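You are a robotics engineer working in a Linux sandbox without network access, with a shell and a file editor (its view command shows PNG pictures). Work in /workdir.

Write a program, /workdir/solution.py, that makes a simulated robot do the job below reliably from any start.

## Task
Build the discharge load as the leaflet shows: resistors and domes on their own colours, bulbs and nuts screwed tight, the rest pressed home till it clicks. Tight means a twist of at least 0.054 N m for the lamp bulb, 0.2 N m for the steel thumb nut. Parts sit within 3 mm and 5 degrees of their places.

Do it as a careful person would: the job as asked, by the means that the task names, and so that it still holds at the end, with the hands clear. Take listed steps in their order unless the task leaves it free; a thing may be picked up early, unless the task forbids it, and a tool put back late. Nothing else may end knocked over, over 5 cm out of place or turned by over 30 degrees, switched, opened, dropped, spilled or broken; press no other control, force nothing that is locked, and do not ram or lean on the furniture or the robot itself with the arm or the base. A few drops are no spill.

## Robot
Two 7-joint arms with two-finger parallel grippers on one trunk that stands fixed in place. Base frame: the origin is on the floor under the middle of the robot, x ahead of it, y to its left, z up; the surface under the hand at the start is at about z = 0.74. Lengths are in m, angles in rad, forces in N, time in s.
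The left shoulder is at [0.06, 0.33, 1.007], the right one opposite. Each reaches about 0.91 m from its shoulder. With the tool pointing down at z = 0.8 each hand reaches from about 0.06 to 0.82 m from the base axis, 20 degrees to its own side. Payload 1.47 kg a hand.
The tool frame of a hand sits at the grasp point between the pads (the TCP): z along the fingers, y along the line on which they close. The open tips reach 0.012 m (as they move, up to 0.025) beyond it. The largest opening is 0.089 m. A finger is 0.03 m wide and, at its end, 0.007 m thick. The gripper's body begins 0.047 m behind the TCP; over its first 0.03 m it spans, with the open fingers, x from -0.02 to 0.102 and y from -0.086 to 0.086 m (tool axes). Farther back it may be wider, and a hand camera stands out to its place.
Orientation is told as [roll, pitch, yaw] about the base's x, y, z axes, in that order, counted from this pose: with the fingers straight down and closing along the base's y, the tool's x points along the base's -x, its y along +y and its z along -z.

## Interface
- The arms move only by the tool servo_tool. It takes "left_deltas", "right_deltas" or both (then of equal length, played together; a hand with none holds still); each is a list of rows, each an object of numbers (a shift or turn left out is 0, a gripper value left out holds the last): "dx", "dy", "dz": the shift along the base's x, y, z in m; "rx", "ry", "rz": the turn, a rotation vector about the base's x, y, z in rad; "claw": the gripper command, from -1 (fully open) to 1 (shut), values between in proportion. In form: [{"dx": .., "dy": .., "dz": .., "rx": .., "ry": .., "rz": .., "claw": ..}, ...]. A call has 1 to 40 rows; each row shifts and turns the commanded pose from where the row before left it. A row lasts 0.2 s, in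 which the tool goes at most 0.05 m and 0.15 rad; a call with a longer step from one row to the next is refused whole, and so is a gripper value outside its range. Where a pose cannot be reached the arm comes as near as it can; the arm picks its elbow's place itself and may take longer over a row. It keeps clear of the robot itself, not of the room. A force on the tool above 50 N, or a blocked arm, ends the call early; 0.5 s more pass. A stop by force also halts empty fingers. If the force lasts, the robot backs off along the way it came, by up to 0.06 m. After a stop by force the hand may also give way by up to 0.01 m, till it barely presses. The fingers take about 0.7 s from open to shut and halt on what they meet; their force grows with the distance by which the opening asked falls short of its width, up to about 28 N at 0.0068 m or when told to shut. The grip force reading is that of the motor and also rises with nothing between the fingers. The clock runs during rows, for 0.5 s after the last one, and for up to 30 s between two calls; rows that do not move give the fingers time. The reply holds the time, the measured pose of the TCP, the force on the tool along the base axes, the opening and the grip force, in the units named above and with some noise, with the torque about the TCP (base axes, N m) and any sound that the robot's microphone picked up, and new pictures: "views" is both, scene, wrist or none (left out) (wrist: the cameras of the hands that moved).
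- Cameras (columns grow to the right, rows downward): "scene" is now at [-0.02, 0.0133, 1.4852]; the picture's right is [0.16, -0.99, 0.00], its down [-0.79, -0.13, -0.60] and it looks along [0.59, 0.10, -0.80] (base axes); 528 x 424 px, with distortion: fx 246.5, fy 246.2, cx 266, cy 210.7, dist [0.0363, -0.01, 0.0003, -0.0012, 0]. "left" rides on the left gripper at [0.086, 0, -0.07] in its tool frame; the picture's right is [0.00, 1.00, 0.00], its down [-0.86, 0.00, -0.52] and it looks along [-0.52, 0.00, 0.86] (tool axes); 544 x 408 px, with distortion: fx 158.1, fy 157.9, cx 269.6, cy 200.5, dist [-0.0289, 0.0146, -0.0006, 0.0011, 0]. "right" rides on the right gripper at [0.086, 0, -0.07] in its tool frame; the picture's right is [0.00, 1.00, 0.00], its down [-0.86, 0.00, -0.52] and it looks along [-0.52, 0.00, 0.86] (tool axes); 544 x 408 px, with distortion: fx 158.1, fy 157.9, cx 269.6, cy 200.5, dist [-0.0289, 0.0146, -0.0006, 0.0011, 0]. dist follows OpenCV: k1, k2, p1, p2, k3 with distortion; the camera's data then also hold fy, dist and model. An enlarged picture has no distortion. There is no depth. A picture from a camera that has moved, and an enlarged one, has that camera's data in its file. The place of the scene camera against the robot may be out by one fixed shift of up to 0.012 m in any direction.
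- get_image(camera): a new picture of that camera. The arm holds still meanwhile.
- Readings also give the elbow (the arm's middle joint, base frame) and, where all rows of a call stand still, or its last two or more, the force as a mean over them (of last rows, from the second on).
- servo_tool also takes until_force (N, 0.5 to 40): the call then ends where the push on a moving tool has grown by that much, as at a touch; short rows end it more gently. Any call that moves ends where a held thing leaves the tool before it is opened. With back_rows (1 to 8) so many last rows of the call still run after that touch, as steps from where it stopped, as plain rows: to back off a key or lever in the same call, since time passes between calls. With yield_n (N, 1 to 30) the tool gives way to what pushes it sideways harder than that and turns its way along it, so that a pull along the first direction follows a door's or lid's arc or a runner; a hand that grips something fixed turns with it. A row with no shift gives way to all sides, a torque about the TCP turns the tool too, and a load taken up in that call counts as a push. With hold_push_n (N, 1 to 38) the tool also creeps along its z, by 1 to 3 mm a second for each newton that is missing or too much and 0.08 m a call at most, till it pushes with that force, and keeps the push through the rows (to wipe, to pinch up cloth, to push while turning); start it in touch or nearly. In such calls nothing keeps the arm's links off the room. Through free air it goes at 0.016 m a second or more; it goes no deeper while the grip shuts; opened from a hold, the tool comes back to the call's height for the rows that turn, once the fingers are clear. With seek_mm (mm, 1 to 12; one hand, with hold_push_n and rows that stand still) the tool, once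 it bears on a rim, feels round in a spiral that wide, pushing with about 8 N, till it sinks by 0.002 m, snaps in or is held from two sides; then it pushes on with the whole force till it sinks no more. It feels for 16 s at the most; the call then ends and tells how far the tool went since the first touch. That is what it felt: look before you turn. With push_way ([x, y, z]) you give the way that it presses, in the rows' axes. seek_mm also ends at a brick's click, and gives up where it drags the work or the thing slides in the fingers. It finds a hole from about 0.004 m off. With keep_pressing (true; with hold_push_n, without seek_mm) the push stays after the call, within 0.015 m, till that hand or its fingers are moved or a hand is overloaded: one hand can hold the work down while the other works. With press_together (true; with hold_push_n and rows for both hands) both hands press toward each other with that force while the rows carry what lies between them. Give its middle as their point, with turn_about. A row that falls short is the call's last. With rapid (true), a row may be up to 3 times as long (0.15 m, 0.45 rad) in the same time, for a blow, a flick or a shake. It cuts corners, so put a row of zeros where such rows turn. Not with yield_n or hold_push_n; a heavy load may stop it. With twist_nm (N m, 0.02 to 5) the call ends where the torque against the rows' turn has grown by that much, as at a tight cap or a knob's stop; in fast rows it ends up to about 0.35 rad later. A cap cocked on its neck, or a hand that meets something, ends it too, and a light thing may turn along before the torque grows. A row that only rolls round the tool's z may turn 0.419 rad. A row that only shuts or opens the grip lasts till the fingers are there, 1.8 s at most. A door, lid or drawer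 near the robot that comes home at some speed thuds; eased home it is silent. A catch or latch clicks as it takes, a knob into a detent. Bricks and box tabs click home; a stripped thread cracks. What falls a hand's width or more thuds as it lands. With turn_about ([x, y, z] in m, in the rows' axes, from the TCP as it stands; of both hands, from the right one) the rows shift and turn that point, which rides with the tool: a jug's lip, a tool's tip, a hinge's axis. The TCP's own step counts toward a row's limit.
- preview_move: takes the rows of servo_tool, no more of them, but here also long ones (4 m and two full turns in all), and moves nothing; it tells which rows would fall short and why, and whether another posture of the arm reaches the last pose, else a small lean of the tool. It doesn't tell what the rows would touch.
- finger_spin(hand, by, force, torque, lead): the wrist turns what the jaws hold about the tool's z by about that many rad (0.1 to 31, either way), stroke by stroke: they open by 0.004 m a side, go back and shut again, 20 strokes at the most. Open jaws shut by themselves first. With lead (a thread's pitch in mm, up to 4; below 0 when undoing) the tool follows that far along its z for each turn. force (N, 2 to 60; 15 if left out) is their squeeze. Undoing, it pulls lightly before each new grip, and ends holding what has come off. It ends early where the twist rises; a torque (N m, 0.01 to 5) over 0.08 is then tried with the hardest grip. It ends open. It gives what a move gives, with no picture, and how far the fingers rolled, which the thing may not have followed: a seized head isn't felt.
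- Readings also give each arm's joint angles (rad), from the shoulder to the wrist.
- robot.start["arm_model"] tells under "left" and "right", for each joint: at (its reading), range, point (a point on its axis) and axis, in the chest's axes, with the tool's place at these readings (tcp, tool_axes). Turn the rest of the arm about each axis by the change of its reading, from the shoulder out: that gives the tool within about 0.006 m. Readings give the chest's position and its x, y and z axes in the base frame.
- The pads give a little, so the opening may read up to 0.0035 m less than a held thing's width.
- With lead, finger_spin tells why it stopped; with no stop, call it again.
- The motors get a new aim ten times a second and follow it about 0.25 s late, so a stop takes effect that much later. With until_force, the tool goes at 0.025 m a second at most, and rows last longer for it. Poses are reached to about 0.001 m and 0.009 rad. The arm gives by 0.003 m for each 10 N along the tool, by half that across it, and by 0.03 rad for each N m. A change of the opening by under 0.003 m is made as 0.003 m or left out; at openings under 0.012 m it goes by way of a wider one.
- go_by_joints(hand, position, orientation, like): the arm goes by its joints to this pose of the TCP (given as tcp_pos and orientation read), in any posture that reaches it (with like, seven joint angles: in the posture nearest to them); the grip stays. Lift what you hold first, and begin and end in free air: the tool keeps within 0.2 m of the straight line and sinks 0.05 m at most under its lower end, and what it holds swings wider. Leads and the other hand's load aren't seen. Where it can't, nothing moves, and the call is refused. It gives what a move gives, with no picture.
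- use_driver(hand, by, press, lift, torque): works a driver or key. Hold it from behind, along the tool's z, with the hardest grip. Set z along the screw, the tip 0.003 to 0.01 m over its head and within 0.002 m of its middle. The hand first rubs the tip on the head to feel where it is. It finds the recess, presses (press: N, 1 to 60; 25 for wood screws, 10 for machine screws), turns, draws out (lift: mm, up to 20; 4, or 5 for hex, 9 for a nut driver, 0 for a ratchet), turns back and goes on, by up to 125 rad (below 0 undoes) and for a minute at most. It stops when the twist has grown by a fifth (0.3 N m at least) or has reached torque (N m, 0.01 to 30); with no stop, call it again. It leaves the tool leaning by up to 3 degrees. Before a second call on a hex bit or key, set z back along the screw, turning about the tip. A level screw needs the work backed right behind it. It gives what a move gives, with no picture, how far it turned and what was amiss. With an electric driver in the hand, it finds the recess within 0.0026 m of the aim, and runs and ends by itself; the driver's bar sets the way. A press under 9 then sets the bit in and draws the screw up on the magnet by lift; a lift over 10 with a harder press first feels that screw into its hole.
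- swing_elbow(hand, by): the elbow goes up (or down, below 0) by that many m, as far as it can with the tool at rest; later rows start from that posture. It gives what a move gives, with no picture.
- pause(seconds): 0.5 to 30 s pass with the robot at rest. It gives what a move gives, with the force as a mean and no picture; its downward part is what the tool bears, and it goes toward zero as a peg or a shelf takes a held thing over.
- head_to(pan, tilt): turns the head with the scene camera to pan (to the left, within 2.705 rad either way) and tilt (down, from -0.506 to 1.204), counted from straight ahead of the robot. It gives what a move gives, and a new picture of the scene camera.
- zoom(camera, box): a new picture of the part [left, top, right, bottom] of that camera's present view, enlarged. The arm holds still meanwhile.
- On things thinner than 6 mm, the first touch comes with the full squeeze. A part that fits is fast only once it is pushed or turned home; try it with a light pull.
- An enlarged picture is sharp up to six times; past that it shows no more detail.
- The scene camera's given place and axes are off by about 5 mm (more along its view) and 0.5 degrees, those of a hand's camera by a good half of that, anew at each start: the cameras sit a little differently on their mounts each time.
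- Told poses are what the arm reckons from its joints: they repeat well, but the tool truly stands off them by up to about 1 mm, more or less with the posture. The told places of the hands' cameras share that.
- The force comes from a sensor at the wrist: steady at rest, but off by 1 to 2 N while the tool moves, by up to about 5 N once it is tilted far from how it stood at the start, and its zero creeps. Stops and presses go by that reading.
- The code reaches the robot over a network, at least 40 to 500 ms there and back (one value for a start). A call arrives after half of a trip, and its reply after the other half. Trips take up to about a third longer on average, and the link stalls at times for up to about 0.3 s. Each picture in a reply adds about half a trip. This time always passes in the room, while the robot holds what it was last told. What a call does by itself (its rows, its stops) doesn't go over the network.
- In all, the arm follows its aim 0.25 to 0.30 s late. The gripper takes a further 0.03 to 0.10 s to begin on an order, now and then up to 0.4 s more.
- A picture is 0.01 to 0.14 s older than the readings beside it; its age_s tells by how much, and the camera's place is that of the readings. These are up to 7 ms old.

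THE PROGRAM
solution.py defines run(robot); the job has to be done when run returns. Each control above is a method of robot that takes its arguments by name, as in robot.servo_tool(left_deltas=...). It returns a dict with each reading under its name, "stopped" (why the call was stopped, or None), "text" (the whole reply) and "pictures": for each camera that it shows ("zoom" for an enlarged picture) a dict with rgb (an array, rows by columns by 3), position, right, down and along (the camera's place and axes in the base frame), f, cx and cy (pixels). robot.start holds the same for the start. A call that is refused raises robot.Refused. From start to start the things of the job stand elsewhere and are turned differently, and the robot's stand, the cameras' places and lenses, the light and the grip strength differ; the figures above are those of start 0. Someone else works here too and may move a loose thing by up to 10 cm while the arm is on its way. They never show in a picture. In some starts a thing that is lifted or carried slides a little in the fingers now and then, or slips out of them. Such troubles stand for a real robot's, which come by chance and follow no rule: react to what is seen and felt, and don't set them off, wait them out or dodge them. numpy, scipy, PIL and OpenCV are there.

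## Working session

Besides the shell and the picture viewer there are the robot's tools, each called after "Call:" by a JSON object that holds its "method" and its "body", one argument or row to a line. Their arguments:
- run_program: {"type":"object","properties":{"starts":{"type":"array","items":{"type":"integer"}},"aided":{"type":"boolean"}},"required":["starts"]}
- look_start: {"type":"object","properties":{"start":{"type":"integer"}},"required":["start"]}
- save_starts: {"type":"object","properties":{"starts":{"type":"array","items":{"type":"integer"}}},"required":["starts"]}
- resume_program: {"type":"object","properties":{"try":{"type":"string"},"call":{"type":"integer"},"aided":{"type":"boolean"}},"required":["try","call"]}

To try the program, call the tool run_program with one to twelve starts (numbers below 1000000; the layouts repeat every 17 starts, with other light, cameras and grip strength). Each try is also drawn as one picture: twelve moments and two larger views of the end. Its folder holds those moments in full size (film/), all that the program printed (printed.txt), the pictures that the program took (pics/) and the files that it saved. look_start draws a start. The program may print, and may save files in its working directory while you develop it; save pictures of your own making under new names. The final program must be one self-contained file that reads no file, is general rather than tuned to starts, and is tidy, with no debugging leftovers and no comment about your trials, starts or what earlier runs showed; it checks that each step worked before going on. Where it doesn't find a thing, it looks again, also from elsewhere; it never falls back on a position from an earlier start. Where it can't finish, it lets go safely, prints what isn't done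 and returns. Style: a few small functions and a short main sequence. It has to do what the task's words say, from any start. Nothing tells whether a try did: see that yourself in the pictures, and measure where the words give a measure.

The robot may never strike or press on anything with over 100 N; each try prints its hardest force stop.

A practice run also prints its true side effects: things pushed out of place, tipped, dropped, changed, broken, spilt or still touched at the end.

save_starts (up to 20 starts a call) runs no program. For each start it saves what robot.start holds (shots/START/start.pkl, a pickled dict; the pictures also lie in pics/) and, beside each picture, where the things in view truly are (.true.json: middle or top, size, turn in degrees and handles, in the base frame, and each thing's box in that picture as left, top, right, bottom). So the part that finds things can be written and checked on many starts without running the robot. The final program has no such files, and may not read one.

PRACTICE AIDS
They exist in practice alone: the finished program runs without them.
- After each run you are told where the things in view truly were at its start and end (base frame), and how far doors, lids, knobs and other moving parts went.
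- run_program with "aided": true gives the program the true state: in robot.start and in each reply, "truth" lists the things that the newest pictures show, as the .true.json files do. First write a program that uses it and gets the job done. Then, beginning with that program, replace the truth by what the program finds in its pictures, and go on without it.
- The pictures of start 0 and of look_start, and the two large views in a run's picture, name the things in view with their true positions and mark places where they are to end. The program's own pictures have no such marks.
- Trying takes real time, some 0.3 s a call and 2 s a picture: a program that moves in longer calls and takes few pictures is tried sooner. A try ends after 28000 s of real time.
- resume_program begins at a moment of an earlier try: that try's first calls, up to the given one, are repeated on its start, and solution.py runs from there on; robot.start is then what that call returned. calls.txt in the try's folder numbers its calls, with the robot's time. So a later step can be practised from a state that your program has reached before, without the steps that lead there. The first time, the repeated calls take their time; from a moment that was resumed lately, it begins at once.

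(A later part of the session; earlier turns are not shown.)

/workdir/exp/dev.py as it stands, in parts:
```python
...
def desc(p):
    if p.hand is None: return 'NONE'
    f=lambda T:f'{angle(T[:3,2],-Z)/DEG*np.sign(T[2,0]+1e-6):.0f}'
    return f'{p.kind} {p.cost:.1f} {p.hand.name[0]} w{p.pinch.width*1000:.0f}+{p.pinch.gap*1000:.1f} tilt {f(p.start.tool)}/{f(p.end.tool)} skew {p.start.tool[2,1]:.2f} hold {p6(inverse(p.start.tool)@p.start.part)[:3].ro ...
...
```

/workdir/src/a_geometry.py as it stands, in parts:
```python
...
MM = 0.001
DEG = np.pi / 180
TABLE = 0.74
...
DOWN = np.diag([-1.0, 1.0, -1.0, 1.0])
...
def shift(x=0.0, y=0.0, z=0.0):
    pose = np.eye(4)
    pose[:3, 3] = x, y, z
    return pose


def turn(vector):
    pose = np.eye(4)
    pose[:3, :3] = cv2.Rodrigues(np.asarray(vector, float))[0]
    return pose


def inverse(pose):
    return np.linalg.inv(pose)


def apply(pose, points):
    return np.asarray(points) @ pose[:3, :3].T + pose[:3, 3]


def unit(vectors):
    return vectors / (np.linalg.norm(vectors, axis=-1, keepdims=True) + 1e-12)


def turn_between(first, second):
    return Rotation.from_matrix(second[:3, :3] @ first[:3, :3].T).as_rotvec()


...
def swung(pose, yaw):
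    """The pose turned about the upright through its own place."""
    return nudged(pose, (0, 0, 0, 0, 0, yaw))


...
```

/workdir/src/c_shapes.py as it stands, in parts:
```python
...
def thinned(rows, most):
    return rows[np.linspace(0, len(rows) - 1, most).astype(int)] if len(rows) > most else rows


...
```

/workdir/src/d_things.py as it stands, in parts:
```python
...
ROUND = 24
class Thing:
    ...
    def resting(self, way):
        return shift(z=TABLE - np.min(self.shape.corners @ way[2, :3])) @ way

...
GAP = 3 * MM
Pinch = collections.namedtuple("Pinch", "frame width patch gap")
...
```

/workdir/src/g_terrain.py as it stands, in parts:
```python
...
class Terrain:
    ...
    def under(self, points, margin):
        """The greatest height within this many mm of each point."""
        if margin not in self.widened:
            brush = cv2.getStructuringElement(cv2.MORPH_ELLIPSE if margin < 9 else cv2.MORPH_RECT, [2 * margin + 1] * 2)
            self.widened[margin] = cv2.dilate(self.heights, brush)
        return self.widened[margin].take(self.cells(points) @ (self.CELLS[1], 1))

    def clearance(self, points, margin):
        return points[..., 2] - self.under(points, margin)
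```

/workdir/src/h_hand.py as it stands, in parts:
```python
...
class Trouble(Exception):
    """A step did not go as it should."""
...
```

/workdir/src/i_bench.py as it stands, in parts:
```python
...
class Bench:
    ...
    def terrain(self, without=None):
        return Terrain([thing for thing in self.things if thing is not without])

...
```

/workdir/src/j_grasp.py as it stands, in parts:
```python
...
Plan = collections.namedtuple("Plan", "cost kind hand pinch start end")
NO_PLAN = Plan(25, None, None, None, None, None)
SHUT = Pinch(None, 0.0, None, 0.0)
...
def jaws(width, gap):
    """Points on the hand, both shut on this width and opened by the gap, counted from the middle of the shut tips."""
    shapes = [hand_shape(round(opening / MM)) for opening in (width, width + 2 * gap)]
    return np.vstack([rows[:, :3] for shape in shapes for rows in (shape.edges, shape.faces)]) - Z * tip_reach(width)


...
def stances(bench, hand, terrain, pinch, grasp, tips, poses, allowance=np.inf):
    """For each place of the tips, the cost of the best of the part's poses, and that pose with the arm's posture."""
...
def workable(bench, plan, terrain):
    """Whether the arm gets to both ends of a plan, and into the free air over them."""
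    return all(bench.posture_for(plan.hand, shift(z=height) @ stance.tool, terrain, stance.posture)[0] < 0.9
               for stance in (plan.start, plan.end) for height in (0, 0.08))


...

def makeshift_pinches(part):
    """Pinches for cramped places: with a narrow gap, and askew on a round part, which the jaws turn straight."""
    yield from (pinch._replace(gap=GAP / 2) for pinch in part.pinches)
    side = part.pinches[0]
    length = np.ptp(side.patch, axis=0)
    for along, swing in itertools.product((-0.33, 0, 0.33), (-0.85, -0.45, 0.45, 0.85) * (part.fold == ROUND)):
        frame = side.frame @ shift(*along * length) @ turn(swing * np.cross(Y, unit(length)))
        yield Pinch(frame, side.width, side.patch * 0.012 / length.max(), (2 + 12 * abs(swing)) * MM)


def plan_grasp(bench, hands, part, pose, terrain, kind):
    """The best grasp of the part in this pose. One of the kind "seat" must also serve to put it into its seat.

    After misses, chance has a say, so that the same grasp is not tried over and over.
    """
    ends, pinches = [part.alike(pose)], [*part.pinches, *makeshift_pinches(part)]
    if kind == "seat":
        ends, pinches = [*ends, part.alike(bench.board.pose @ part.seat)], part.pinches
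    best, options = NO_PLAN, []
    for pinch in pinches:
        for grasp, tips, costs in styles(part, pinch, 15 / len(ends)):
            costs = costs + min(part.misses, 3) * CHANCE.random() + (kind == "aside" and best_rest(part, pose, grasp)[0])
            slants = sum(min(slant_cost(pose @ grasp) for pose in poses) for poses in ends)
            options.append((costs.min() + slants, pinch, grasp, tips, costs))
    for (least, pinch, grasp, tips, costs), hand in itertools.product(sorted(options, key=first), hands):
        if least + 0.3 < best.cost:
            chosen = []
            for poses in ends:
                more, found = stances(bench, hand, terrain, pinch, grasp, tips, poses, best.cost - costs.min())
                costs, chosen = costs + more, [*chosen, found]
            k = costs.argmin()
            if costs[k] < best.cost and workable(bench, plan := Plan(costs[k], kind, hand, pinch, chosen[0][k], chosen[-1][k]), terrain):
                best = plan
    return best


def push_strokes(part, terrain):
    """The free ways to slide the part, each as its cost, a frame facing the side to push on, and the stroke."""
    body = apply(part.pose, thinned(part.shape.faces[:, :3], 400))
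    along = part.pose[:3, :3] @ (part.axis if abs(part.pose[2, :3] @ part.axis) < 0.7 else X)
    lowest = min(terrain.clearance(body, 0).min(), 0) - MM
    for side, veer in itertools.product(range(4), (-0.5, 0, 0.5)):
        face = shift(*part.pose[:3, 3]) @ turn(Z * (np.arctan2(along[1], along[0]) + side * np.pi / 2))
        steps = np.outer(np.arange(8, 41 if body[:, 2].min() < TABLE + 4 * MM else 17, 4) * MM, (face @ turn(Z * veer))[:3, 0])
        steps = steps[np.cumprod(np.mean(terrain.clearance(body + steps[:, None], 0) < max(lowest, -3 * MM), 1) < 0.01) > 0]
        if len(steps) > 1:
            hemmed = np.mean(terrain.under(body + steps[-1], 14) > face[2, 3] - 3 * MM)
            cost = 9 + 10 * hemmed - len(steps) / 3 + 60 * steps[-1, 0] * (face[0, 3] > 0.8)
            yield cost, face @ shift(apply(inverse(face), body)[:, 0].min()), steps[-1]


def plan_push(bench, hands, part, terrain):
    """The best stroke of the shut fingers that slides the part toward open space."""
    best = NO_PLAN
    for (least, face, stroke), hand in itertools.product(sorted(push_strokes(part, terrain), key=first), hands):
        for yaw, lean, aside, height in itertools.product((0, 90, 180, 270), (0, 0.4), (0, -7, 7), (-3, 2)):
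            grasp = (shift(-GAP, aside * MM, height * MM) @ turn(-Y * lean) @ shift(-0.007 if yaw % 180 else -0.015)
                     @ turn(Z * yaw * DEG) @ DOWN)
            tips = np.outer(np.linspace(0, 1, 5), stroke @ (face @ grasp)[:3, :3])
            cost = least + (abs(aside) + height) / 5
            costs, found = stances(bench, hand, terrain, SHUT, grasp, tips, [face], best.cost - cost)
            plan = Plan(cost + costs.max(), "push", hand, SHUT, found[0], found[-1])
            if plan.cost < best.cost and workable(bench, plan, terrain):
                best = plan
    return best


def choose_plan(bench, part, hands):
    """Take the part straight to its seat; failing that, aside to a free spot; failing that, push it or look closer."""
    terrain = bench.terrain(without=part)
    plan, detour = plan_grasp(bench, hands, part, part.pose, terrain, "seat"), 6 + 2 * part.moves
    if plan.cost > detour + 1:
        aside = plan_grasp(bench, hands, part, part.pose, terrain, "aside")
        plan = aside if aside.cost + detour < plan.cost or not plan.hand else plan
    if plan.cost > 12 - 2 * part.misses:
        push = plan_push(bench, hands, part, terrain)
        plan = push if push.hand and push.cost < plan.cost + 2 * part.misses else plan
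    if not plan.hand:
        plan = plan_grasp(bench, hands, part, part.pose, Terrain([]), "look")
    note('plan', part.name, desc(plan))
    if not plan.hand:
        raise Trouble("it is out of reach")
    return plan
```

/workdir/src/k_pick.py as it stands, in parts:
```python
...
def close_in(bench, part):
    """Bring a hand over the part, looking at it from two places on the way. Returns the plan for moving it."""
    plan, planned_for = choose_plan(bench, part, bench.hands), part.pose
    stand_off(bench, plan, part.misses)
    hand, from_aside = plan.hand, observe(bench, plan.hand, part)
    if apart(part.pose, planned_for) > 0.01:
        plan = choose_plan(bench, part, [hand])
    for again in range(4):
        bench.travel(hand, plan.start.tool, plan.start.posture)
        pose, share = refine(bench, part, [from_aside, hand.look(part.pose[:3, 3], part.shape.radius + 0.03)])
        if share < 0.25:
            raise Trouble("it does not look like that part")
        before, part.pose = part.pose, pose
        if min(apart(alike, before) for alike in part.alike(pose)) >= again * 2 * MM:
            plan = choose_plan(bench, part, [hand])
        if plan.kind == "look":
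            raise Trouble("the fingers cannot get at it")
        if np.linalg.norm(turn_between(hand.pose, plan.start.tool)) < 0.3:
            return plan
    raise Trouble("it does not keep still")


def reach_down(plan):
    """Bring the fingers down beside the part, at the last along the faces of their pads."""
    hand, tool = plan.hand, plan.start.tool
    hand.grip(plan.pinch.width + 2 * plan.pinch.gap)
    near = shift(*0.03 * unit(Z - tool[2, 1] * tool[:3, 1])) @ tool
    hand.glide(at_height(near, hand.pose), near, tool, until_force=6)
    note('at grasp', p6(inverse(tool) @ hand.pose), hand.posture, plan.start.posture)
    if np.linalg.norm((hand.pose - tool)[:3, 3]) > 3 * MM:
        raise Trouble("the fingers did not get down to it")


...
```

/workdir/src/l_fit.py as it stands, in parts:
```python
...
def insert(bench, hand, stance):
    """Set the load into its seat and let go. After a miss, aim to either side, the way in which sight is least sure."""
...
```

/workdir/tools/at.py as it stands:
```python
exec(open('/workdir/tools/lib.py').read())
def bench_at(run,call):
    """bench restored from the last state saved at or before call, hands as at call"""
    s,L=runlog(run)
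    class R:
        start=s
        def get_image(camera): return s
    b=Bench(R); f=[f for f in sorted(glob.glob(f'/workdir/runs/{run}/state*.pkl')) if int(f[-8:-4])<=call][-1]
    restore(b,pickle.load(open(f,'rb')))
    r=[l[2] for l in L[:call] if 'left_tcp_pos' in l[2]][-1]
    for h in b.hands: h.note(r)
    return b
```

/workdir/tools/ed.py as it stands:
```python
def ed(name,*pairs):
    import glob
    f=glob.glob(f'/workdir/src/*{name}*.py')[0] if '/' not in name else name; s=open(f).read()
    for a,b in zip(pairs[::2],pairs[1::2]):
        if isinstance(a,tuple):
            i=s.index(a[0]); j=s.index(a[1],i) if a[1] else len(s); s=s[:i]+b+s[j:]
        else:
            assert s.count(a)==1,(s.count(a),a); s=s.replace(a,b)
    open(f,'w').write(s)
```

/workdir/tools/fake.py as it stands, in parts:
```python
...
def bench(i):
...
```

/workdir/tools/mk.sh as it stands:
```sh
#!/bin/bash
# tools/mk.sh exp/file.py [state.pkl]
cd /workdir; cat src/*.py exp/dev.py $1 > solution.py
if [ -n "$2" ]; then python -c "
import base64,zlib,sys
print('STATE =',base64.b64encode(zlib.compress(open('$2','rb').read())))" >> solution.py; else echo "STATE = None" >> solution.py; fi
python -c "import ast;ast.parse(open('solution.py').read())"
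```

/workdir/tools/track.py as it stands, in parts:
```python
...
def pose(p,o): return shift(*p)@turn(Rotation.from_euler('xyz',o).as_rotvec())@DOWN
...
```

```bash
cd /workdir && cat > tmp/e.py <<'E'
import sys; sys.path.insert(0,'tools')
from ed import ed
ed('j_grasp',
('def makeshift_pinches','def plan_grasp'),
'''def makeshift_pinches(part):
    """Pinches for cramped places: with a narrow gap, and askew, so that the jaws turn the part straight."""
    yield from (pinch._replace(gap=GAP / 2) for pinch in part.pinches)
    if part.fold == ROUND:
        side = part.pinches[0]
        length = np.ptp(side.patch, axis=0)
        for along, swing in itertools.product((-0.5, 0, 0.5), (-0.85, -0.45, 0.45, 0.85)):
            frame = side.frame @ shift(*along * (1 - abs(swing)) * length) @ turn(swing * np.cross(Y, unit(length)))
            yield Pinch(frame, side.width, side.patch * 0.012 / length.max(), (2 + 12 * abs(swing)) * MM)
    for pinch, axis in itertools.product(part.pinches[part.fold == ROUND:], (X, -X, Z, -Z)):
        yield pinch._replace(frame=pinch.frame @ turn(0.25 * axis), gap=2 * GAP)


''',
('def push_strokes','def choose_plan'),
'''def push_strokes(part, terrain):
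    """The free ways to slide the part, each as its cost, a frame facing the side to push on, and the stroke."""
    body = apply(part.pose, thinned(part.shape.faces[:, :3], 400))
    along = part.pose[:3, :3] @ (part.axis if abs(part.pose[2, :3] @ part.axis) < 0.7 else X)
    lowest = max(min(terrain.clearance(body, 0).min(), 0) - MM, -3 * MM)
    lengths = np.arange(8, 41 if body[:, 2].min() < TABLE + 4 * MM else 17, 4) * MM
    for side, veer in itertools.product(range(4), (-0.5, 0, 0.5)):
        face = shift(*part.pose[:3, 3]) @ turn(Z * (np.arctan2(along[1], along[0]) + side * np.pi / 2))
        steps = np.outer(lengths, (face @ turn(Z * veer))[:3, 0])
        steps = steps[np.cumprod(np.mean(terrain.clearance(body + steps[:, None], 0) < lowest, 1) < 0.01) > 0]
        if len(steps) > 1:
            hemmed = np.mean(terrain.under(body + steps[-1], 14) > face[2, 3] - 3 * MM)
            walled = np.mean(terrain.under(body + steps[-1], 60) > TABLE + 0.12)
            cost = 9 + 10 * hemmed + 6 * walled - len(steps) / 3 + 60 * steps[-1, 0] * (face[0, 3] > 0.8)
            yield cost, face @ shift(apply(inverse(face), body)[:, 0].min()), steps[-1]


def push_styles(part):
    """Poses of the shut fingers just behind a side that faces along -x, each with its cost."""
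    leans = [(0, 0, 0), (0, -0.4, 0), *np.outer((0.6, -0.6, 1, -1), X)]
    for yaw, lean in itertools.product((0, 90, 180, 270), leans):
        frame = turn(lean) @ turn(Z * yaw * DEG) @ DOWN
        points = apply(frame, jaws(0.0, 0.0))
        heights = points[:, 2] - points[:, 2].min()
        front = points[heights < part.shape.thickness / 2 + 4 * MM, 0].max()
        frame = shift(-GAP - front, -points[heights < 3 * MM, 1].mean(), -points[:, 2].min()) @ frame
        for aside, height in itertools.product((0, -7, 7), (-4, 1)):
            yield (abs(aside) + height) / 5, shift(0, aside * MM, height * MM) @ frame


def plan_push(bench, hands, part, terrain):
    """The best stroke of the shut fingers that slides the part toward open space."""
    best, strokes = NO_PLAN, sorted(push_strokes(part, terrain), key=first)
    for (least, face, stroke), hand, (more, grasp) in itertools.product(strokes, hands, push_styles(part)):
        tips = np.outer(np.linspace(0, 1, 5), stroke @ (face @ grasp)[:3, :3])
        costs, found = stances(bench, hand, terrain, SHUT, grasp, tips, [face], best.cost - least - more)
        plan = Plan(least + more + costs.max(), "push", hand, SHUT, found[0], found[-1])
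        if plan.cost < best.cost and workable(bench, plan, terrain):
            best = plan
    return best


''')
ed('k_pick',
'''        if plan.kind == "look":
            raise Trouble("the fingers cannot get at it")
        if np.linalg.norm(turn_between(hand.pose, plan.start.tool)) < 0.3:
''','''        if plan.kind == "look" or np.linalg.norm(turn_between(hand.pose, plan.start.tool)) < 0.3:
''')
ed('l_fit','''        raise
    try:
        reach_down(plan)''','''        raise
    if plan.kind == "look":
        raise Trouble("the fingers cannot get at it")
    try:
        reach_down(plan)''')
E
python tmp/e.py; cat > tmp/far.py <<'E'
exec(open('/workdir/tools/fake.py').read())
for i in range(17):
    b=bench(i)
    print(i,[(p.name,round(p.pose[0,3],3),round((inverse(b.leaflet.pose)@p.pose)[1,3]*1000),round(np.linalg.norm(p.pose[:2,3]-(0.06,0.33*np.sign(p.pose[1,3]))),2)) for p in b.parts if p.pose is not None and p.pose[0,3]>0.8])
E
python tmp/far.py | sed 's/np.float64//g'; cat > tmp/g1.py <<'E'
exec(open('/workdir/tools/at.py').read())
note=print
for run,c,k in (('028_start74',468,8),('028_start82',348,6),('028_start82',379,6),('028_start82',448,6)):
    b=bench_at(run,c); part=b.parts[k]; part.misses=0; t=time.time(); choose_plan(b,part,b.hands); print(time.time()-t)
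E
python tmp/g1.py
```

```text
0 [('bulb', (0.891), -288, (0.84))]
1 [('green dome', (0.852), -286, (0.8))]
2 [('bulb', (0.9), -268, (0.84)), ('green dome', (0.808), -401, (0.76))]
3 [('fuse', (0.838), -304, (0.78))]
4 [('fuse cover', (0.844), -427, (0.78))]
5 [('red dome', (0.845), -316, (0.8))]
6 [('link plug', (0.881), -294, (0.82))]
7 [('fan bridge', (0.811), 334, (0.75))]
8 [('link plug', (0.838), -546, (0.78)), ('green dome', (0.913), -345, (0.86))]
9 [('fuse', (0.813), -370, (0.76)), ('link plug', (0.803), -272, (0.76)), ('thumb nut', (0.856), -491, (0.8))]
10 [('green dome', (0.843), -444, (0.81)), ('fuse cover', (0.837), -333, (0.78))]
11 [('red dome', (0.89), -281, (0.85)), ('thumb nut', (0.877), -392, (0.82))]
12 [('green dome', (0.902), -345, (0.84)), ('thumb nut', (0.815), -275, (0.76))]
13 [('thumb nut', (0.826), -294, (0.78))]
14 [('bulb', (0.897), -296, (0.84)), ('fuse', (0.894), -251, (0.84))]
15 [('bulb', (0.831), -505, (0.78)), ('link plug', (0.836), -414, (0.78)), ('red dome', (0.91), -353, (0.85))]
16 [('fuse', (0.827), -294, (0.77)), ('thumb nut', (0.842), -384, (0.78)), ('fan guard', (0.902), 279, (0.84))]
plan link plug aside 10.5 r w40+6.0 tilt 30/30 skew -0.01 hold [-12.  -0.  21.]
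3.6429131031036377
plan fuse push 12.2 r w0+0.0 tilt 57/57 skew -0.00 hold [-8. 15. 28.] stroke [ 19.24 -35.07   0.  ]
8.579074621200562
plan fuse aside 23.8 r w51+6.0 tilt 61/61 skew -0.13 hold [-12.   0.  28.]
11.38667345046997
plan fuse look 3.1 r w51+3.0 tilt 45/45 skew 0.00 hold [-12.  -0.  19.]
8.222968578338623
```

```bash
cd /workdir && cat exp/off.py exp/drop.py; cat > tmp/far2.py <<'E'
exec(open('/workdir/tools/fake.py').read())
b=bench(14); rng=np.random.default_rng(int(sys.argv[1]))
for p in b.parts: p.pose=None
for n in range(int(sys.argv[2])):
  for k in map(int,sys.argv[3:]):
    part=b.parts[k]; side=1 if k in (0,13,16,17) else -1
    x,off,yaw=rng.uniform(0.84,0.915),rng.uniform(20,80),rng.uniform(-180,180)
    pose=swung(part.resting(part.ways[-1]),yaw*DEG); ext=np.abs(apply(pose,part.shape.corners)[:,1]).max()
    part.pose=shift(x,b.leaflet.pose[1,3]+side*(0.21+off*MM+ext))@pose; t=time.time()
    try: p=choose_plan(b,part,[b.hands[side<0]]); d=desc(p)
    except Trouble as e: d=str(e)
    print(part.name,f'x {x:.3f} off {off:.0f} yaw {yaw:.0f}',d,f'{time.time()-t:.0f}s',flush=True); part.pose=None
E
(OMP_NUM_THREADS=1 python tmp/far2.py 1 12 3 5 7 8 > tmp/far_a.txt 2>&1 &); OMP_NUM_THREADS=1 python tmp/far2.py 2 7 0 10 12 14 16 17 > tmp/far_b.txt 2>&1; sleep 60; sort tmp/far_a.txt tmp/far_b.txt | grep -vE "(seat|aside) [0-9]\.[0-9]" | cut -c1-150; cat tmp/far_?.txt | wc -l
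```

```text
def hook(b):
    b.steps=[[p for p in b.parts[3:7] if p.pose[0,3]>.8]]
_insert, _do_step, DROPPED = insert, do_step, set()
def insert(bench, hand, stance):
    part = hand.load
    if part in DROPPED: return _insert(bench, hand, stance)
    DROPPED.add(part)
    for _ in range(9):
        if bench.reaches(hand, shift(*CHANCE.uniform(-0.05, 0.02, 1), *CHANCE.uniform(-0.05, 0.05, 1)) @ stance.tool, stance.posture): break
    note('DROP', p6(hand.pose @ hand.hold)); hand.load = None; hand.grip(hand.width + 0.01); hand.rest()
    raise Trouble('dropped on purpose')
def do_step(bench, parts):
    try: _do_step(bench, parts)
    except Trouble as t: note('STEP FAILED', t); print(t)
def hook(b):
    b.steps = b.steps[:3] if b.board.pose[1, 3] < -0.02 else b.steps[3:] + b.steps[2:3]
bulb x 0.915 off 35 yaw -88 aside 11.0 r w22+12.2 tilt 57/57 skew 0.17 hold [-8. -7. 23.] 7s
fuse x 0.861 off 30 yaw 169 aside 10.4 r w14+7.4 tilt 45/45 skew 0.00 hold [-12.   0.  20.] 5s
fuse x 0.894 off 59 yaw -25 aside 10.8 r w14+7.4 tilt 45/45 skew 0.00 hold [-12.   0.  20.] 4s
fuse x 0.911 off 39 yaw -28 aside 11.7 r w14+7.4 tilt 45/45 skew 0.00 hold [-4. -6. 29.] 4s
green resistor x 0.882 off 66 yaw -157 push 7.8 l w0+0.0 tilt 34/34 skew -0.00 hold [-12.  15.  21.] stroke [ -3.9  -39.81   0.  ] 4s
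green resistor x 0.896 off 54 yaw 42 seat 10.0 l w18+3.0 tilt 33/30 skew -0.26 hold [-12.   0.  23.] 4s
green resistor x 0.914 off 47 yaw -65 seat 10.0 l w18+3.0 tilt 40/38 skew 0.26 hold [-4. -0. 30.] 4s
link plug x 0.878 off 51 yaw 91 aside 10.3 r w40+6.0 tilt 30/30 skew -0.00 hold [-12.   0.  19.] 3s
link plug x 0.898 off 57 yaw 150 aside 11.1 r w32+6.0 tilt 33/33 skew -0.25 hold [-1.  0. 33.] 3s
link plug x 0.912 off 29 yaw -6 look 3.8 r w32+3.0 tilt 45/45 skew 0.00 hold [-18.  -0.  16.] 7s
87
```

```bash
cd /workdir && cat > exp/off.py <<'E'
def hook(b):
    b.steps=[[p for p in b.parts[3:10] if p.pose[0,3]>.8]]
E
tools/mk.sh exp/off.py
```

```text
(no output)
```

Call:
{"method": "run_program", "body": {
  "starts": [74,82],
  "aided": true
}}

```text
start 74: the program ran to its end; ended at 268 s after 159 calls; force stops 1, the hardest at 50 N; side effects: none; picture: runs/029_start74/film.png
truly, at the start (base frame, m): fan bridge middle [0.78, 0.227, 0.761], turned -79.0 degrees; green power resistor middle [0.468, 0.139, 0.749], turned 58.0 degrees; brown power resistor middle [0.426, 0.371, 0.749], turned 130.0 degrees; blue power resistor middle [0.446, 0.293, 0.749], turned 180.0 degrees; cooling fan middle [0.478, 0.508, 0.752], turned -56.0 degrees; fan guard middle [0.556, 0.388, 0.748], turned 7.0 degrees; cartridge fuse middle [0.488, -0.42, 0.747], turned 119.0 degrees; lamp bulb middle [0.518, -0.499, 0.751], turned -15.0 degrees; red lamp dome middle [0.771, -0.443, 0.758], turned 0.0 degrees; link plug middle [0.659, -0.54, 0.746], turned 80.0 degrees; steel thumb nut middle [0.708, -0.051, 0.746], turned 171.0 degrees; cartridge fuse middle [0.698, -0.307, 0.747], turned 107.0 degrees; lamp bulb middle [0.526, -0.336, 0.759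], turned -4.0 degrees; green lamp dome middle [0.688, -0.444, 0.758], turned -90.0 degrees; link plug middle [0.881, -0.4, 0.746], turned -22.0 degrees; steel thumb nut middle [0.742, -0.375, 0.746], turned -9.0 degrees
truly, at the end (base frame, m): fan bridge middle [0.78, 0.227, 0.761], turned -79.0 degrees; green power resistor middle [0.468, 0.139, 0.749], turned 58.0 degrees; brown power resistor middle [0.426, 0.371, 0.749], turned 130.0 degrees; blue power resistor middle [0.446, 0.293, 0.749], turned 180.0 degrees; cooling fan middle [0.478, 0.508, 0.752], turned -56.0 degrees; fan guard middle [0.556, 0.388, 0.748], turned 7.0 degrees; cartridge fuse middle [0.488, -0.42, 0.747], turned 119.0 degrees; lamp bulb middle [0.518, -0.499, 0.751], turned -15.0 degrees; red lamp dome middle [0.771, -0.443, 0.758], turned 0.0 degrees; link plug middle [0.659, -0.54, 0.746], turned 80.0 degrees; steel thumb nut middle [0.708, -0.051, 0.746], turned 171.0 degrees; cartridge fuse middle [0.698, -0.307, 0.747], turned 107.0 degrees; lamp bulb middle [0.526, -0.336, 0.759], turned -4.0 degrees; green lamp dome middle [0.688, -0.444, 0.758], turned -90.0 degrees; link plug middle [0.591, -0.163, 0.783], turned 90.0 degrees; steel thumb nut middle [0.742, -0.375, 0.746], turned -9.0 degrees

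start 82: the program ran to its end; ended at 999 s after 357 calls; force stops 0; side effects: none; picture: runs/029_start82/film.png
truly, at the start (base frame, m): fan bridge middle [0.704, 0.304, 0.761], turned -99.0 degrees; green power resistor middle [0.439, 0.22, 0.749], turned -113.0 degrees; brown power resistor middle [0.582, 0.352, 0.749], turned -177.0 degrees; blue power resistor middle [0.471, 0.469, 0.749], turned 90.0 degrees; cooling fan middle [0.431, 0.367, 0.752], turned -2.0 degrees; fan guard middle [0.643, 0.479, 0.748], turned 72.0 degrees; cartridge fuse middle [0.445, 0.043, 0.747], turned 173.0 degrees; lamp bulb middle [0.596, -0.388, 0.759], turned -99.0 degrees; red lamp dome middle [0.677, -0.232, 0.758], turned 88.0 degrees; link plug middle [0.381, -0.191, 0.746], turned 133.0 degrees; steel thumb nut middle [0.744, -0.274, 0.746], turned -149.0 degrees; cartridge fuse middle [0.894, -0.231, 0.747], turned -33.0 degrees; lamp bulb middle [0.897, -0.276, 0.751], turned -120.0 degrees; green lamp dome middle [0.67, -0.562, 0.758], turned 169.0 degrees; link plug middle [0.745, -0.432, 0.746], turned 109.0 degrees; steel thumb nut middle [0.713, -0.361, 0.746], turned -154.0 degrees
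truly, at the end (base frame, m): fan bridge middle [0.704, 0.304, 0.761], turned -99.0 degrees; green power resistor middle [0.439, 0.22, 0.749], turned -113.0 degrees; brown power resistor middle [0.582, 0.352, 0.749], turned -177.0 degrees; blue power resistor middle [0.471, 0.469, 0.749], turned 90.0 degrees; cooling fan middle [0.431, 0.367, 0.752], turned -2.0 degrees; fan guard middle [0.643, 0.479, 0.748], turned 72.0 degrees; cartridge fuse middle [0.445, 0.043, 0.747], turned 173.0 degrees; lamp bulb middle [0.596, -0.388, 0.759], turned -99.0 degrees; red lamp dome middle [0.677, -0.232, 0.758], turned 88.0 degrees; link plug middle [0.381, -0.191, 0.746], turned 133.0 degrees; steel thumb nut middle [0.744, -0.274, 0.746], turned -149.0 degrees; cartridge fuse middle [0.894, -0.232, 0.747], turned -33.0 degrees; lamp bulb middle [0.647, -0.055, 0.794], turned -99.0 degrees; green lamp dome middle [0.67, -0.562, 0.758], turned 169.0 degrees; link plug middle [0.745, -0.432, 0.746], turned 109.0 degrees; steel thumb nut middle [0.713, -0.361, 0.746], turned -154.0 degrees
Stopped (fuse: no grasp takes it to its seat). Not fitted: green resistor, brown resistor, blue resistor, bulb, fuse, fuse, relay, link plug, link plug, red dome, green dome, fuse cover, fan bridge, thumb nut, thumb nut, fan, fan guard
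```

```bash
cd /workdir && for s in 74 82; do python tools/b.py 029_start$s | cut -c1-220; grep -E "plan|refined|width" runs/029_start$s/notes.txt | cut -c1-190; done
```

```text
62 link plug 8: aside10.6r R0.69/d0 aside10.6r !the fingers did not get hold of 
77 link plug 8: aside11.3r push15.3r R0.70/d0 push15.5r
91 link plug 8: look4.8r aside8.9r R0.72/d3 aside10.1r
116 link plug 8: seat4.9r nw R0.78/d1 seat4.9r t10. I4.6/0.90 [ the force on the tool passed its limit ] *snap TP I0.1/0.92
real time 266.7789 in calls 195.6365
[62] plan link plug aside 10.6 r w40+6.0 tilt 30/30 skew 0.00 hold [-12.   0.  19.]
[72] refined link plug [ 880.9 -399.6  745.8   86.3   57.6  -84.8] [0.69 0.74 0.69 0.75 0.84 0.69] TRUE k plug d=[ 0.1 -0.4  0.2] tilt 90 yaw -22.0 own 91
[72] plan link plug aside 10.6 r w40+6.0 tilt 30/30 skew -0.02 hold [-12.   0.  21.]
[75] width 0.0252 0.04
[77] plan link plug aside 11.3 r w40+6.0 tilt 30/30 skew -0.02 hold [-12.   0.  21.]
[84] plan link plug push 15.3 r w0+0.0 tilt 34/34 skew -0.56 hold [-18.  -1.  25.] stroke [-11.5  38.4   0. ]
[87] refined link plug [ 880.8 -387.7  746.1   77.9   62.7  -78.5] [0.7  0.74 0.7  0.75 0.81 0.7 ] TRUE k plug d=[ 0.2 -0.3 -0.1] tilt 90 yaw -12.0 own 90
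[87] plan link plug push 15.5 r w0+0.0 tilt 34/34 skew -0.56 hold [-18.  -1.  25.] stroke [-11.2  38.4   0. ]
[91] plan link plug look 4.8 r w40+3.0 tilt 30/30 skew 0.01 hold [-12.  -0.  21.]
[100] plan link plug aside 8.9 r w32+6.0 tilt 45/45 skew 0.00 hold [-6. -2. 27.]
[105] refined link plug [ 889.8 -362.3  743.7   95.2   47.9  -95.4] [0.7  0.74 0.72 0.76 0.85 0.72] TRUE k plug d=[-0.8 -0.7  2.3] tilt 90 yaw -36.0 own 90
[105] plan link plug aside 10.1 r w32+6.0 tilt 45/45 skew -0.00 hold [-6. -2. 30.]
[108] width 0.0344 0.032
[116] plan link plug seat 4.9 r w32+3.0 tilt -45/45 skew 0.00 hold [ 2.  0. 32.]
[125] refined link plug [ 363.2   19.8  746.1 -123.     6.8  124.4] [0.77 0.82 0.78 0.83 0.71 0.77] TRUE k plug d=[-0.2 -0.8 -0.1] tilt 90 yaw -97.0 own 89
[125] plan link plug seat 4.9 r w32+3.0 tilt -44/45 skew 0.01 hold [ 2.  0. 32.]
[128] width 0.0318 0.032

62 bulb 3: aside8.8r R0.62/d1 aside7.2r R0.63/d1
87 bulb 3: seat4.8r nw R0.68/d1 seat4.7r t7.3 I7.1/0.78 sp sp sp I-1./0.89
132 fuse 6: aside12.4r R0.62/d1 push11.8r
147 fuse 6: seat13.4r push12.1r R0.51/d1 push11.4r
166 fuse 6: seat13.5r push11.7r R0.49/d2 push11.4r
185 fuse 6: seat13.6r push11.6r R0.49/d2 push11.6r
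204 fuse 6: seat13.6r push11.4r R0.48/d1 push11.3r
223 fuse 6: seat13.6r push11.5r R0.52/d2 push11.3r
241 fuse 6: seat13.7r push11.2r R0.49/d2 push11.8r
260 fuse 6: seat18.0r push11.7r R0.51/d3 push12.5r
279 fuse 6: seat17.2r push11.5r R0.49/d2 push11.6r
298 fuse 6: seat17.0r push11.1r R0.54/d2 push11.4r
317 fuse 6: seat13.8r push11.4r R0.48/d1 push11.3r
335 fuse 6: seat13.6r push11.5r R0.50/d1 push11.3r
real time 991.7316 in calls 603.7458
[62] plan bulb aside 8.8 r w14+3.0 tilt 30/30 skew -0.50 hold [-24.   0.  24.]
[72] refined bulb [ 897.2 -276.7  751.   -46.2   80.5   46.6] [0.62 0.75 0.62 0.75 0.68 0.62] TRUE p bulb d=[-0.2  0.7  0. ] tilt 90 yaw -120.0 own 89
[72] plan bulb aside 7.2 r w14+3.0 tilt 47/47 skew 0.26 hold [-1.  0. 32.]
[77] refined bulb [ 896.3 -276.6  751.9  -46.6   81.1   46.5] [0.63 0.69 0.63 0.7  0.68 0.63] TRUE p bulb d=[ 0.7  0.6 -0.9] tilt 90 yaw -120.0 own 90
[80] width 0.0132 0.0135
[87] plan bulb seat 4.8 r w22+3.0 tilt -30/60 skew 0.00 hold [-4.  0. 27.]
[100] refined bulb [341.   92.1 751.3  -0.5 -89.9  -0.5] [0.66 0.79 0.68 0.8  0.74 0.67] TRUE p bulb d=[-1.  -0.1 -0.3] tilt 90 yaw 90.0 own 90
[100] plan bulb seat 4.7 r w22+3.0 tilt -30/60 skew -0.00 hold [-4. -0. 25.]
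[103] width 0.0216 0.022
[132] plan fuse aside 12.4 r w51+6.0 tilt 61/61 skew 0.12 hold [-12.   0.  24.]
[143] refined fuse [ 894.  -230.2  746.4   86.2 -157.7   -0.6] [0.62 0.71 0.62 0.72 0.51 0.62] TRUE e fuse d=[ 0.  -0.8  0.6] tilt 0 yaw -33.0 own 180
[143] plan fuse push 11.8 r w0+0.0 tilt 57/57 skew -0.00 hold [-8. 15. 28.] stroke [ 19.2 -35.1   0. ]
[147] plan fuse seat 13.4 r w14+3.0 tilt 40/37 skew -0.26 hold [-16.  -0.  24.]
[156] plan fuse push 12.1 r w0+0.0 tilt 57/57 skew -0.00 hold [-8. 15. 28.] stroke [ 18.8 -35.3   0. ]
[162] refined fuse [ 894.2 -230.5  746.   -86.   157.9    0.7] [0.51 0.61 0.51 0.61 0.47 0.51] TRUE e fuse d=[-0.2 -0.5  1. ] tilt 0 yaw -33.0 own 179
[162] plan fuse push 11.4 r w0+0.0 tilt 57/57 skew -0.00 hold [-8. 15. 28.] stroke [ 19.  -35.1   0. ]
[166] plan fuse seat 13.5 r w14+3.0 tilt 40/37 skew -0.26 hold [-16.  -0.  24.]
[175] plan fuse push 11.7 r w0+0.0 tilt 57/57 skew -0.00 hold [-8. 15. 28.] stroke [ 18.4 -35.6   0. ]
[181] refined fuse [ 893.8 -231.5  745.8   85.9 -158.1   -0.3] [0.48 0.57 0.49 0.58 0.49 0.49] TRUE e fuse d=[-0.8 -0.5  1.2] tilt 11 yaw -33.0 own 180
[181] plan fuse push 11.4 r w0+0.0 tilt 57/57 skew -0.00 hold [-8. 15. 28.] stroke [ 19.  -35.2   0. ]
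[185] plan fuse seat 13.6 r w14+3.0 tilt 40/37 skew -0.26 hold [-16.   0.  24.]
[194] plan fuse push 11.6 r w0+0.0 tilt 57/57 skew -0.00 hold [-8. 15. 28.] stroke [ 19.8 -34.7   0. ]
[200] refined fuse [ 894.  -231.1  745.8  -83.8  158.8    0.7] [0.47 0.55 0.49 0.58 0.5  0.47] TRUE e fuse d=[-1.  -0.9  1.2] tilt 11 yaw -33.0 own 179
[200] plan fuse push 11.6 r w0+0.0 tilt 57/57 skew -0.00 hold [-8. 15. 28.] stroke [ 18.2 -35.7   0. ]
[204] plan fuse seat 13.6 r w14+3.0 tilt 40/37 skew -0.26 hold [-16.  -0.  24.]
[213] plan fuse push 11.4 r w0+0.0 tilt 57/57 skew -0.00 hold [-8. 15. 28.] stroke [ 19.6 -34.9   0. ]
[219] refined fuse [ 894.6 -231.8  745.9   85.6 -158.1   -0.4] [0.48 0.56 0.48 0.57 0.48 0.48] TRUE e fuse d=[-0.6 -0.2  1.1] tilt 11 yaw -33.0 own 180
[219] plan fuse push 11.3 r w0+0.0 tilt 57/57 skew -0.00 hold [-8. 15. 28.] stroke [ 18.9 -35.2   0. ]
[223] plan fuse seat 13.6 r w14+3.0 tilt 40/37 skew -0.26 hold [-16.  -0.  24.]
[232] plan fuse push 11.5 r w0+0.0 tilt 57/57 skew -0.00 hold [-8. 15. 28.] stroke [ 19.6 -34.9   0. ]
[237] refined fuse [ 894.6 -231.5  745.7   85.6 -158.2   -0.3] [0.49 0.59 0.52 0.6  0.47 0.5 ] TRUE e fuse d=[-0.6 -0.5  1.3] tilt 11 yaw -33.0 own 180
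[237] plan fuse push 11.3 r w0+0.0 tilt 57/57 skew -0.00 hold [-8. 15. 28.] stroke [ 18.9 -35.2   0. ]
[241] plan fuse seat 13.7 r w14+3.0 tilt 40/37 skew -0.26 hold [-16.   0.  24.]
[250] plan fuse push 11.2 r w0+0.0 tilt 57/57 skew -0.00 hold [-8. 15. 28.] stroke [ 18.6 -35.4   0. ]
[256] refined fuse [ 895.1 -231.6  744.8   84.3 -158.2    0.9] [0.47 0.56 0.49 0.58 0.52 0.48] TRUE e fuse d=[-1.1 -0.4  2.2] tilt 11 yaw -33.0 own 179
[256] plan fuse push 11.8 r w0+0.0 tilt 57/57 skew -0.00 hold [-12.  15.  30.] stroke [ 18.5 -35.5   0. ]
[260] plan fuse seat 18.0 r w14+3.0 tilt 40/37 skew -0.26 hold [-16.   0.  25.]
[269] plan fuse push 11.7 r w0+0.0 tilt 57/57 skew -0.00 hold [-8. 15. 28.] stroke [ 18.4 -35.5   0. ]
[275] refined fuse [ 895.1 -231.1  744.7    0.3   -1.    55.4] [0.49 0.58 0.51 0.6  0.48 0.51] TRUE e fuse d=[-1.1 -0.9  2.3] tilt 11 yaw -33.0 own 1
[275] plan fuse push 12.5 r w0+0.0 tilt 57/57 skew -0.00 hold [-12.  15.  30.] stroke [ 18.  -35.7   0. ]
[279] plan fuse seat 17.2 r w14+3.0 tilt 40/37 skew -0.26 hold [-16.   0.  25.]
[288] plan fuse push 11.5 r w0+0.0 tilt 57/57 skew -0.00 hold [-8. 15. 28.] stroke [ 19.4 -35.    0. ]
[294] refined fuse [ 894.8 -231.7  745.1  -47.    86.7   42.4] [0.46 0.55 0.49 0.57 0.51 0.48] TRUE e fuse d=[-0.8 -0.3  1.9] tilt 11 yaw -33.0 own 95
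[294] plan fuse push 11.6 r w0+0.0 tilt 57/57 skew -0.00 hold [-8. 15. 28.] stroke [ 18.8 -35.3   0. ]
[298] plan fuse seat 17.0 r w14+3.0 tilt 40/37 skew -0.26 hold [-16.  -0.  25.]
[307] plan fuse push 11.1 r w0+0.0 tilt 57/57 skew -0.00 hold [-8. 15. 28.] stroke [ 18.4 -35.6   0. ]
[313] refined fuse [ 894.9 -231.4  745.7   85.6 -158.2   -0.4] [0.52 0.63 0.54 0.63 0.49 0.52] TRUE e fuse d=[-0.9 -0.6  1.3] tilt 11 yaw -33.0 own 180
[313] plan fuse push 11.4 r w0+0.0 tilt 57/57 skew -0.00 hold [-8. 15. 28.] stroke [ 18.9 -35.2   0. ]
[317] plan fuse seat 13.8 r w14+3.0 tilt 40/37 skew -0.26 hold [-16.   0.  24.]
[325] plan fuse push 11.4 r w0+0.0 tilt 57/57 skew -0.00 hold [-8. 15. 28.] stroke [ 19.2 -35.1   0. ]
[331] refined fuse [ 894.6 -231.9  745.8  -85.4  158.1    0.5] [0.46 0.55 0.48 0.57 0.47 0.47] TRUE e fuse d=[-0.6 -0.1  1.2] tilt 11 yaw -33.0 own 180
[331] plan fuse push 11.3 r w0+0.0 tilt 57/57 skew -0.00 hold [-8. 15. 28.] stroke [ 18.9 -35.3   0. ]
[335] plan fuse seat 13.6 r w14+3.0 tilt 40/37 skew -0.26 hold [-16.   0.  24.]
[344] plan fuse push 11.5 r w0+0.0 tilt 57/57 skew -0.00 hold [-8. 15. 28.] stroke [ 19.6 -34.9   0. ]
[350] refined fuse [ 894.6 -231.8  745.8   85.5 -158.2   -0.2] [0.49 0.59 0.5  0.59 0.48 0.49] TRUE e fuse d=[-0.6 -0.2  1.2] tilt 11 yaw -33.0 own 180
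[350] plan fuse push 11.3 r w0+0.0 tilt 57/57 skew -0.00 hold [-8. 15. 28.] stroke [ 18.9 -35.3   0. ]
```

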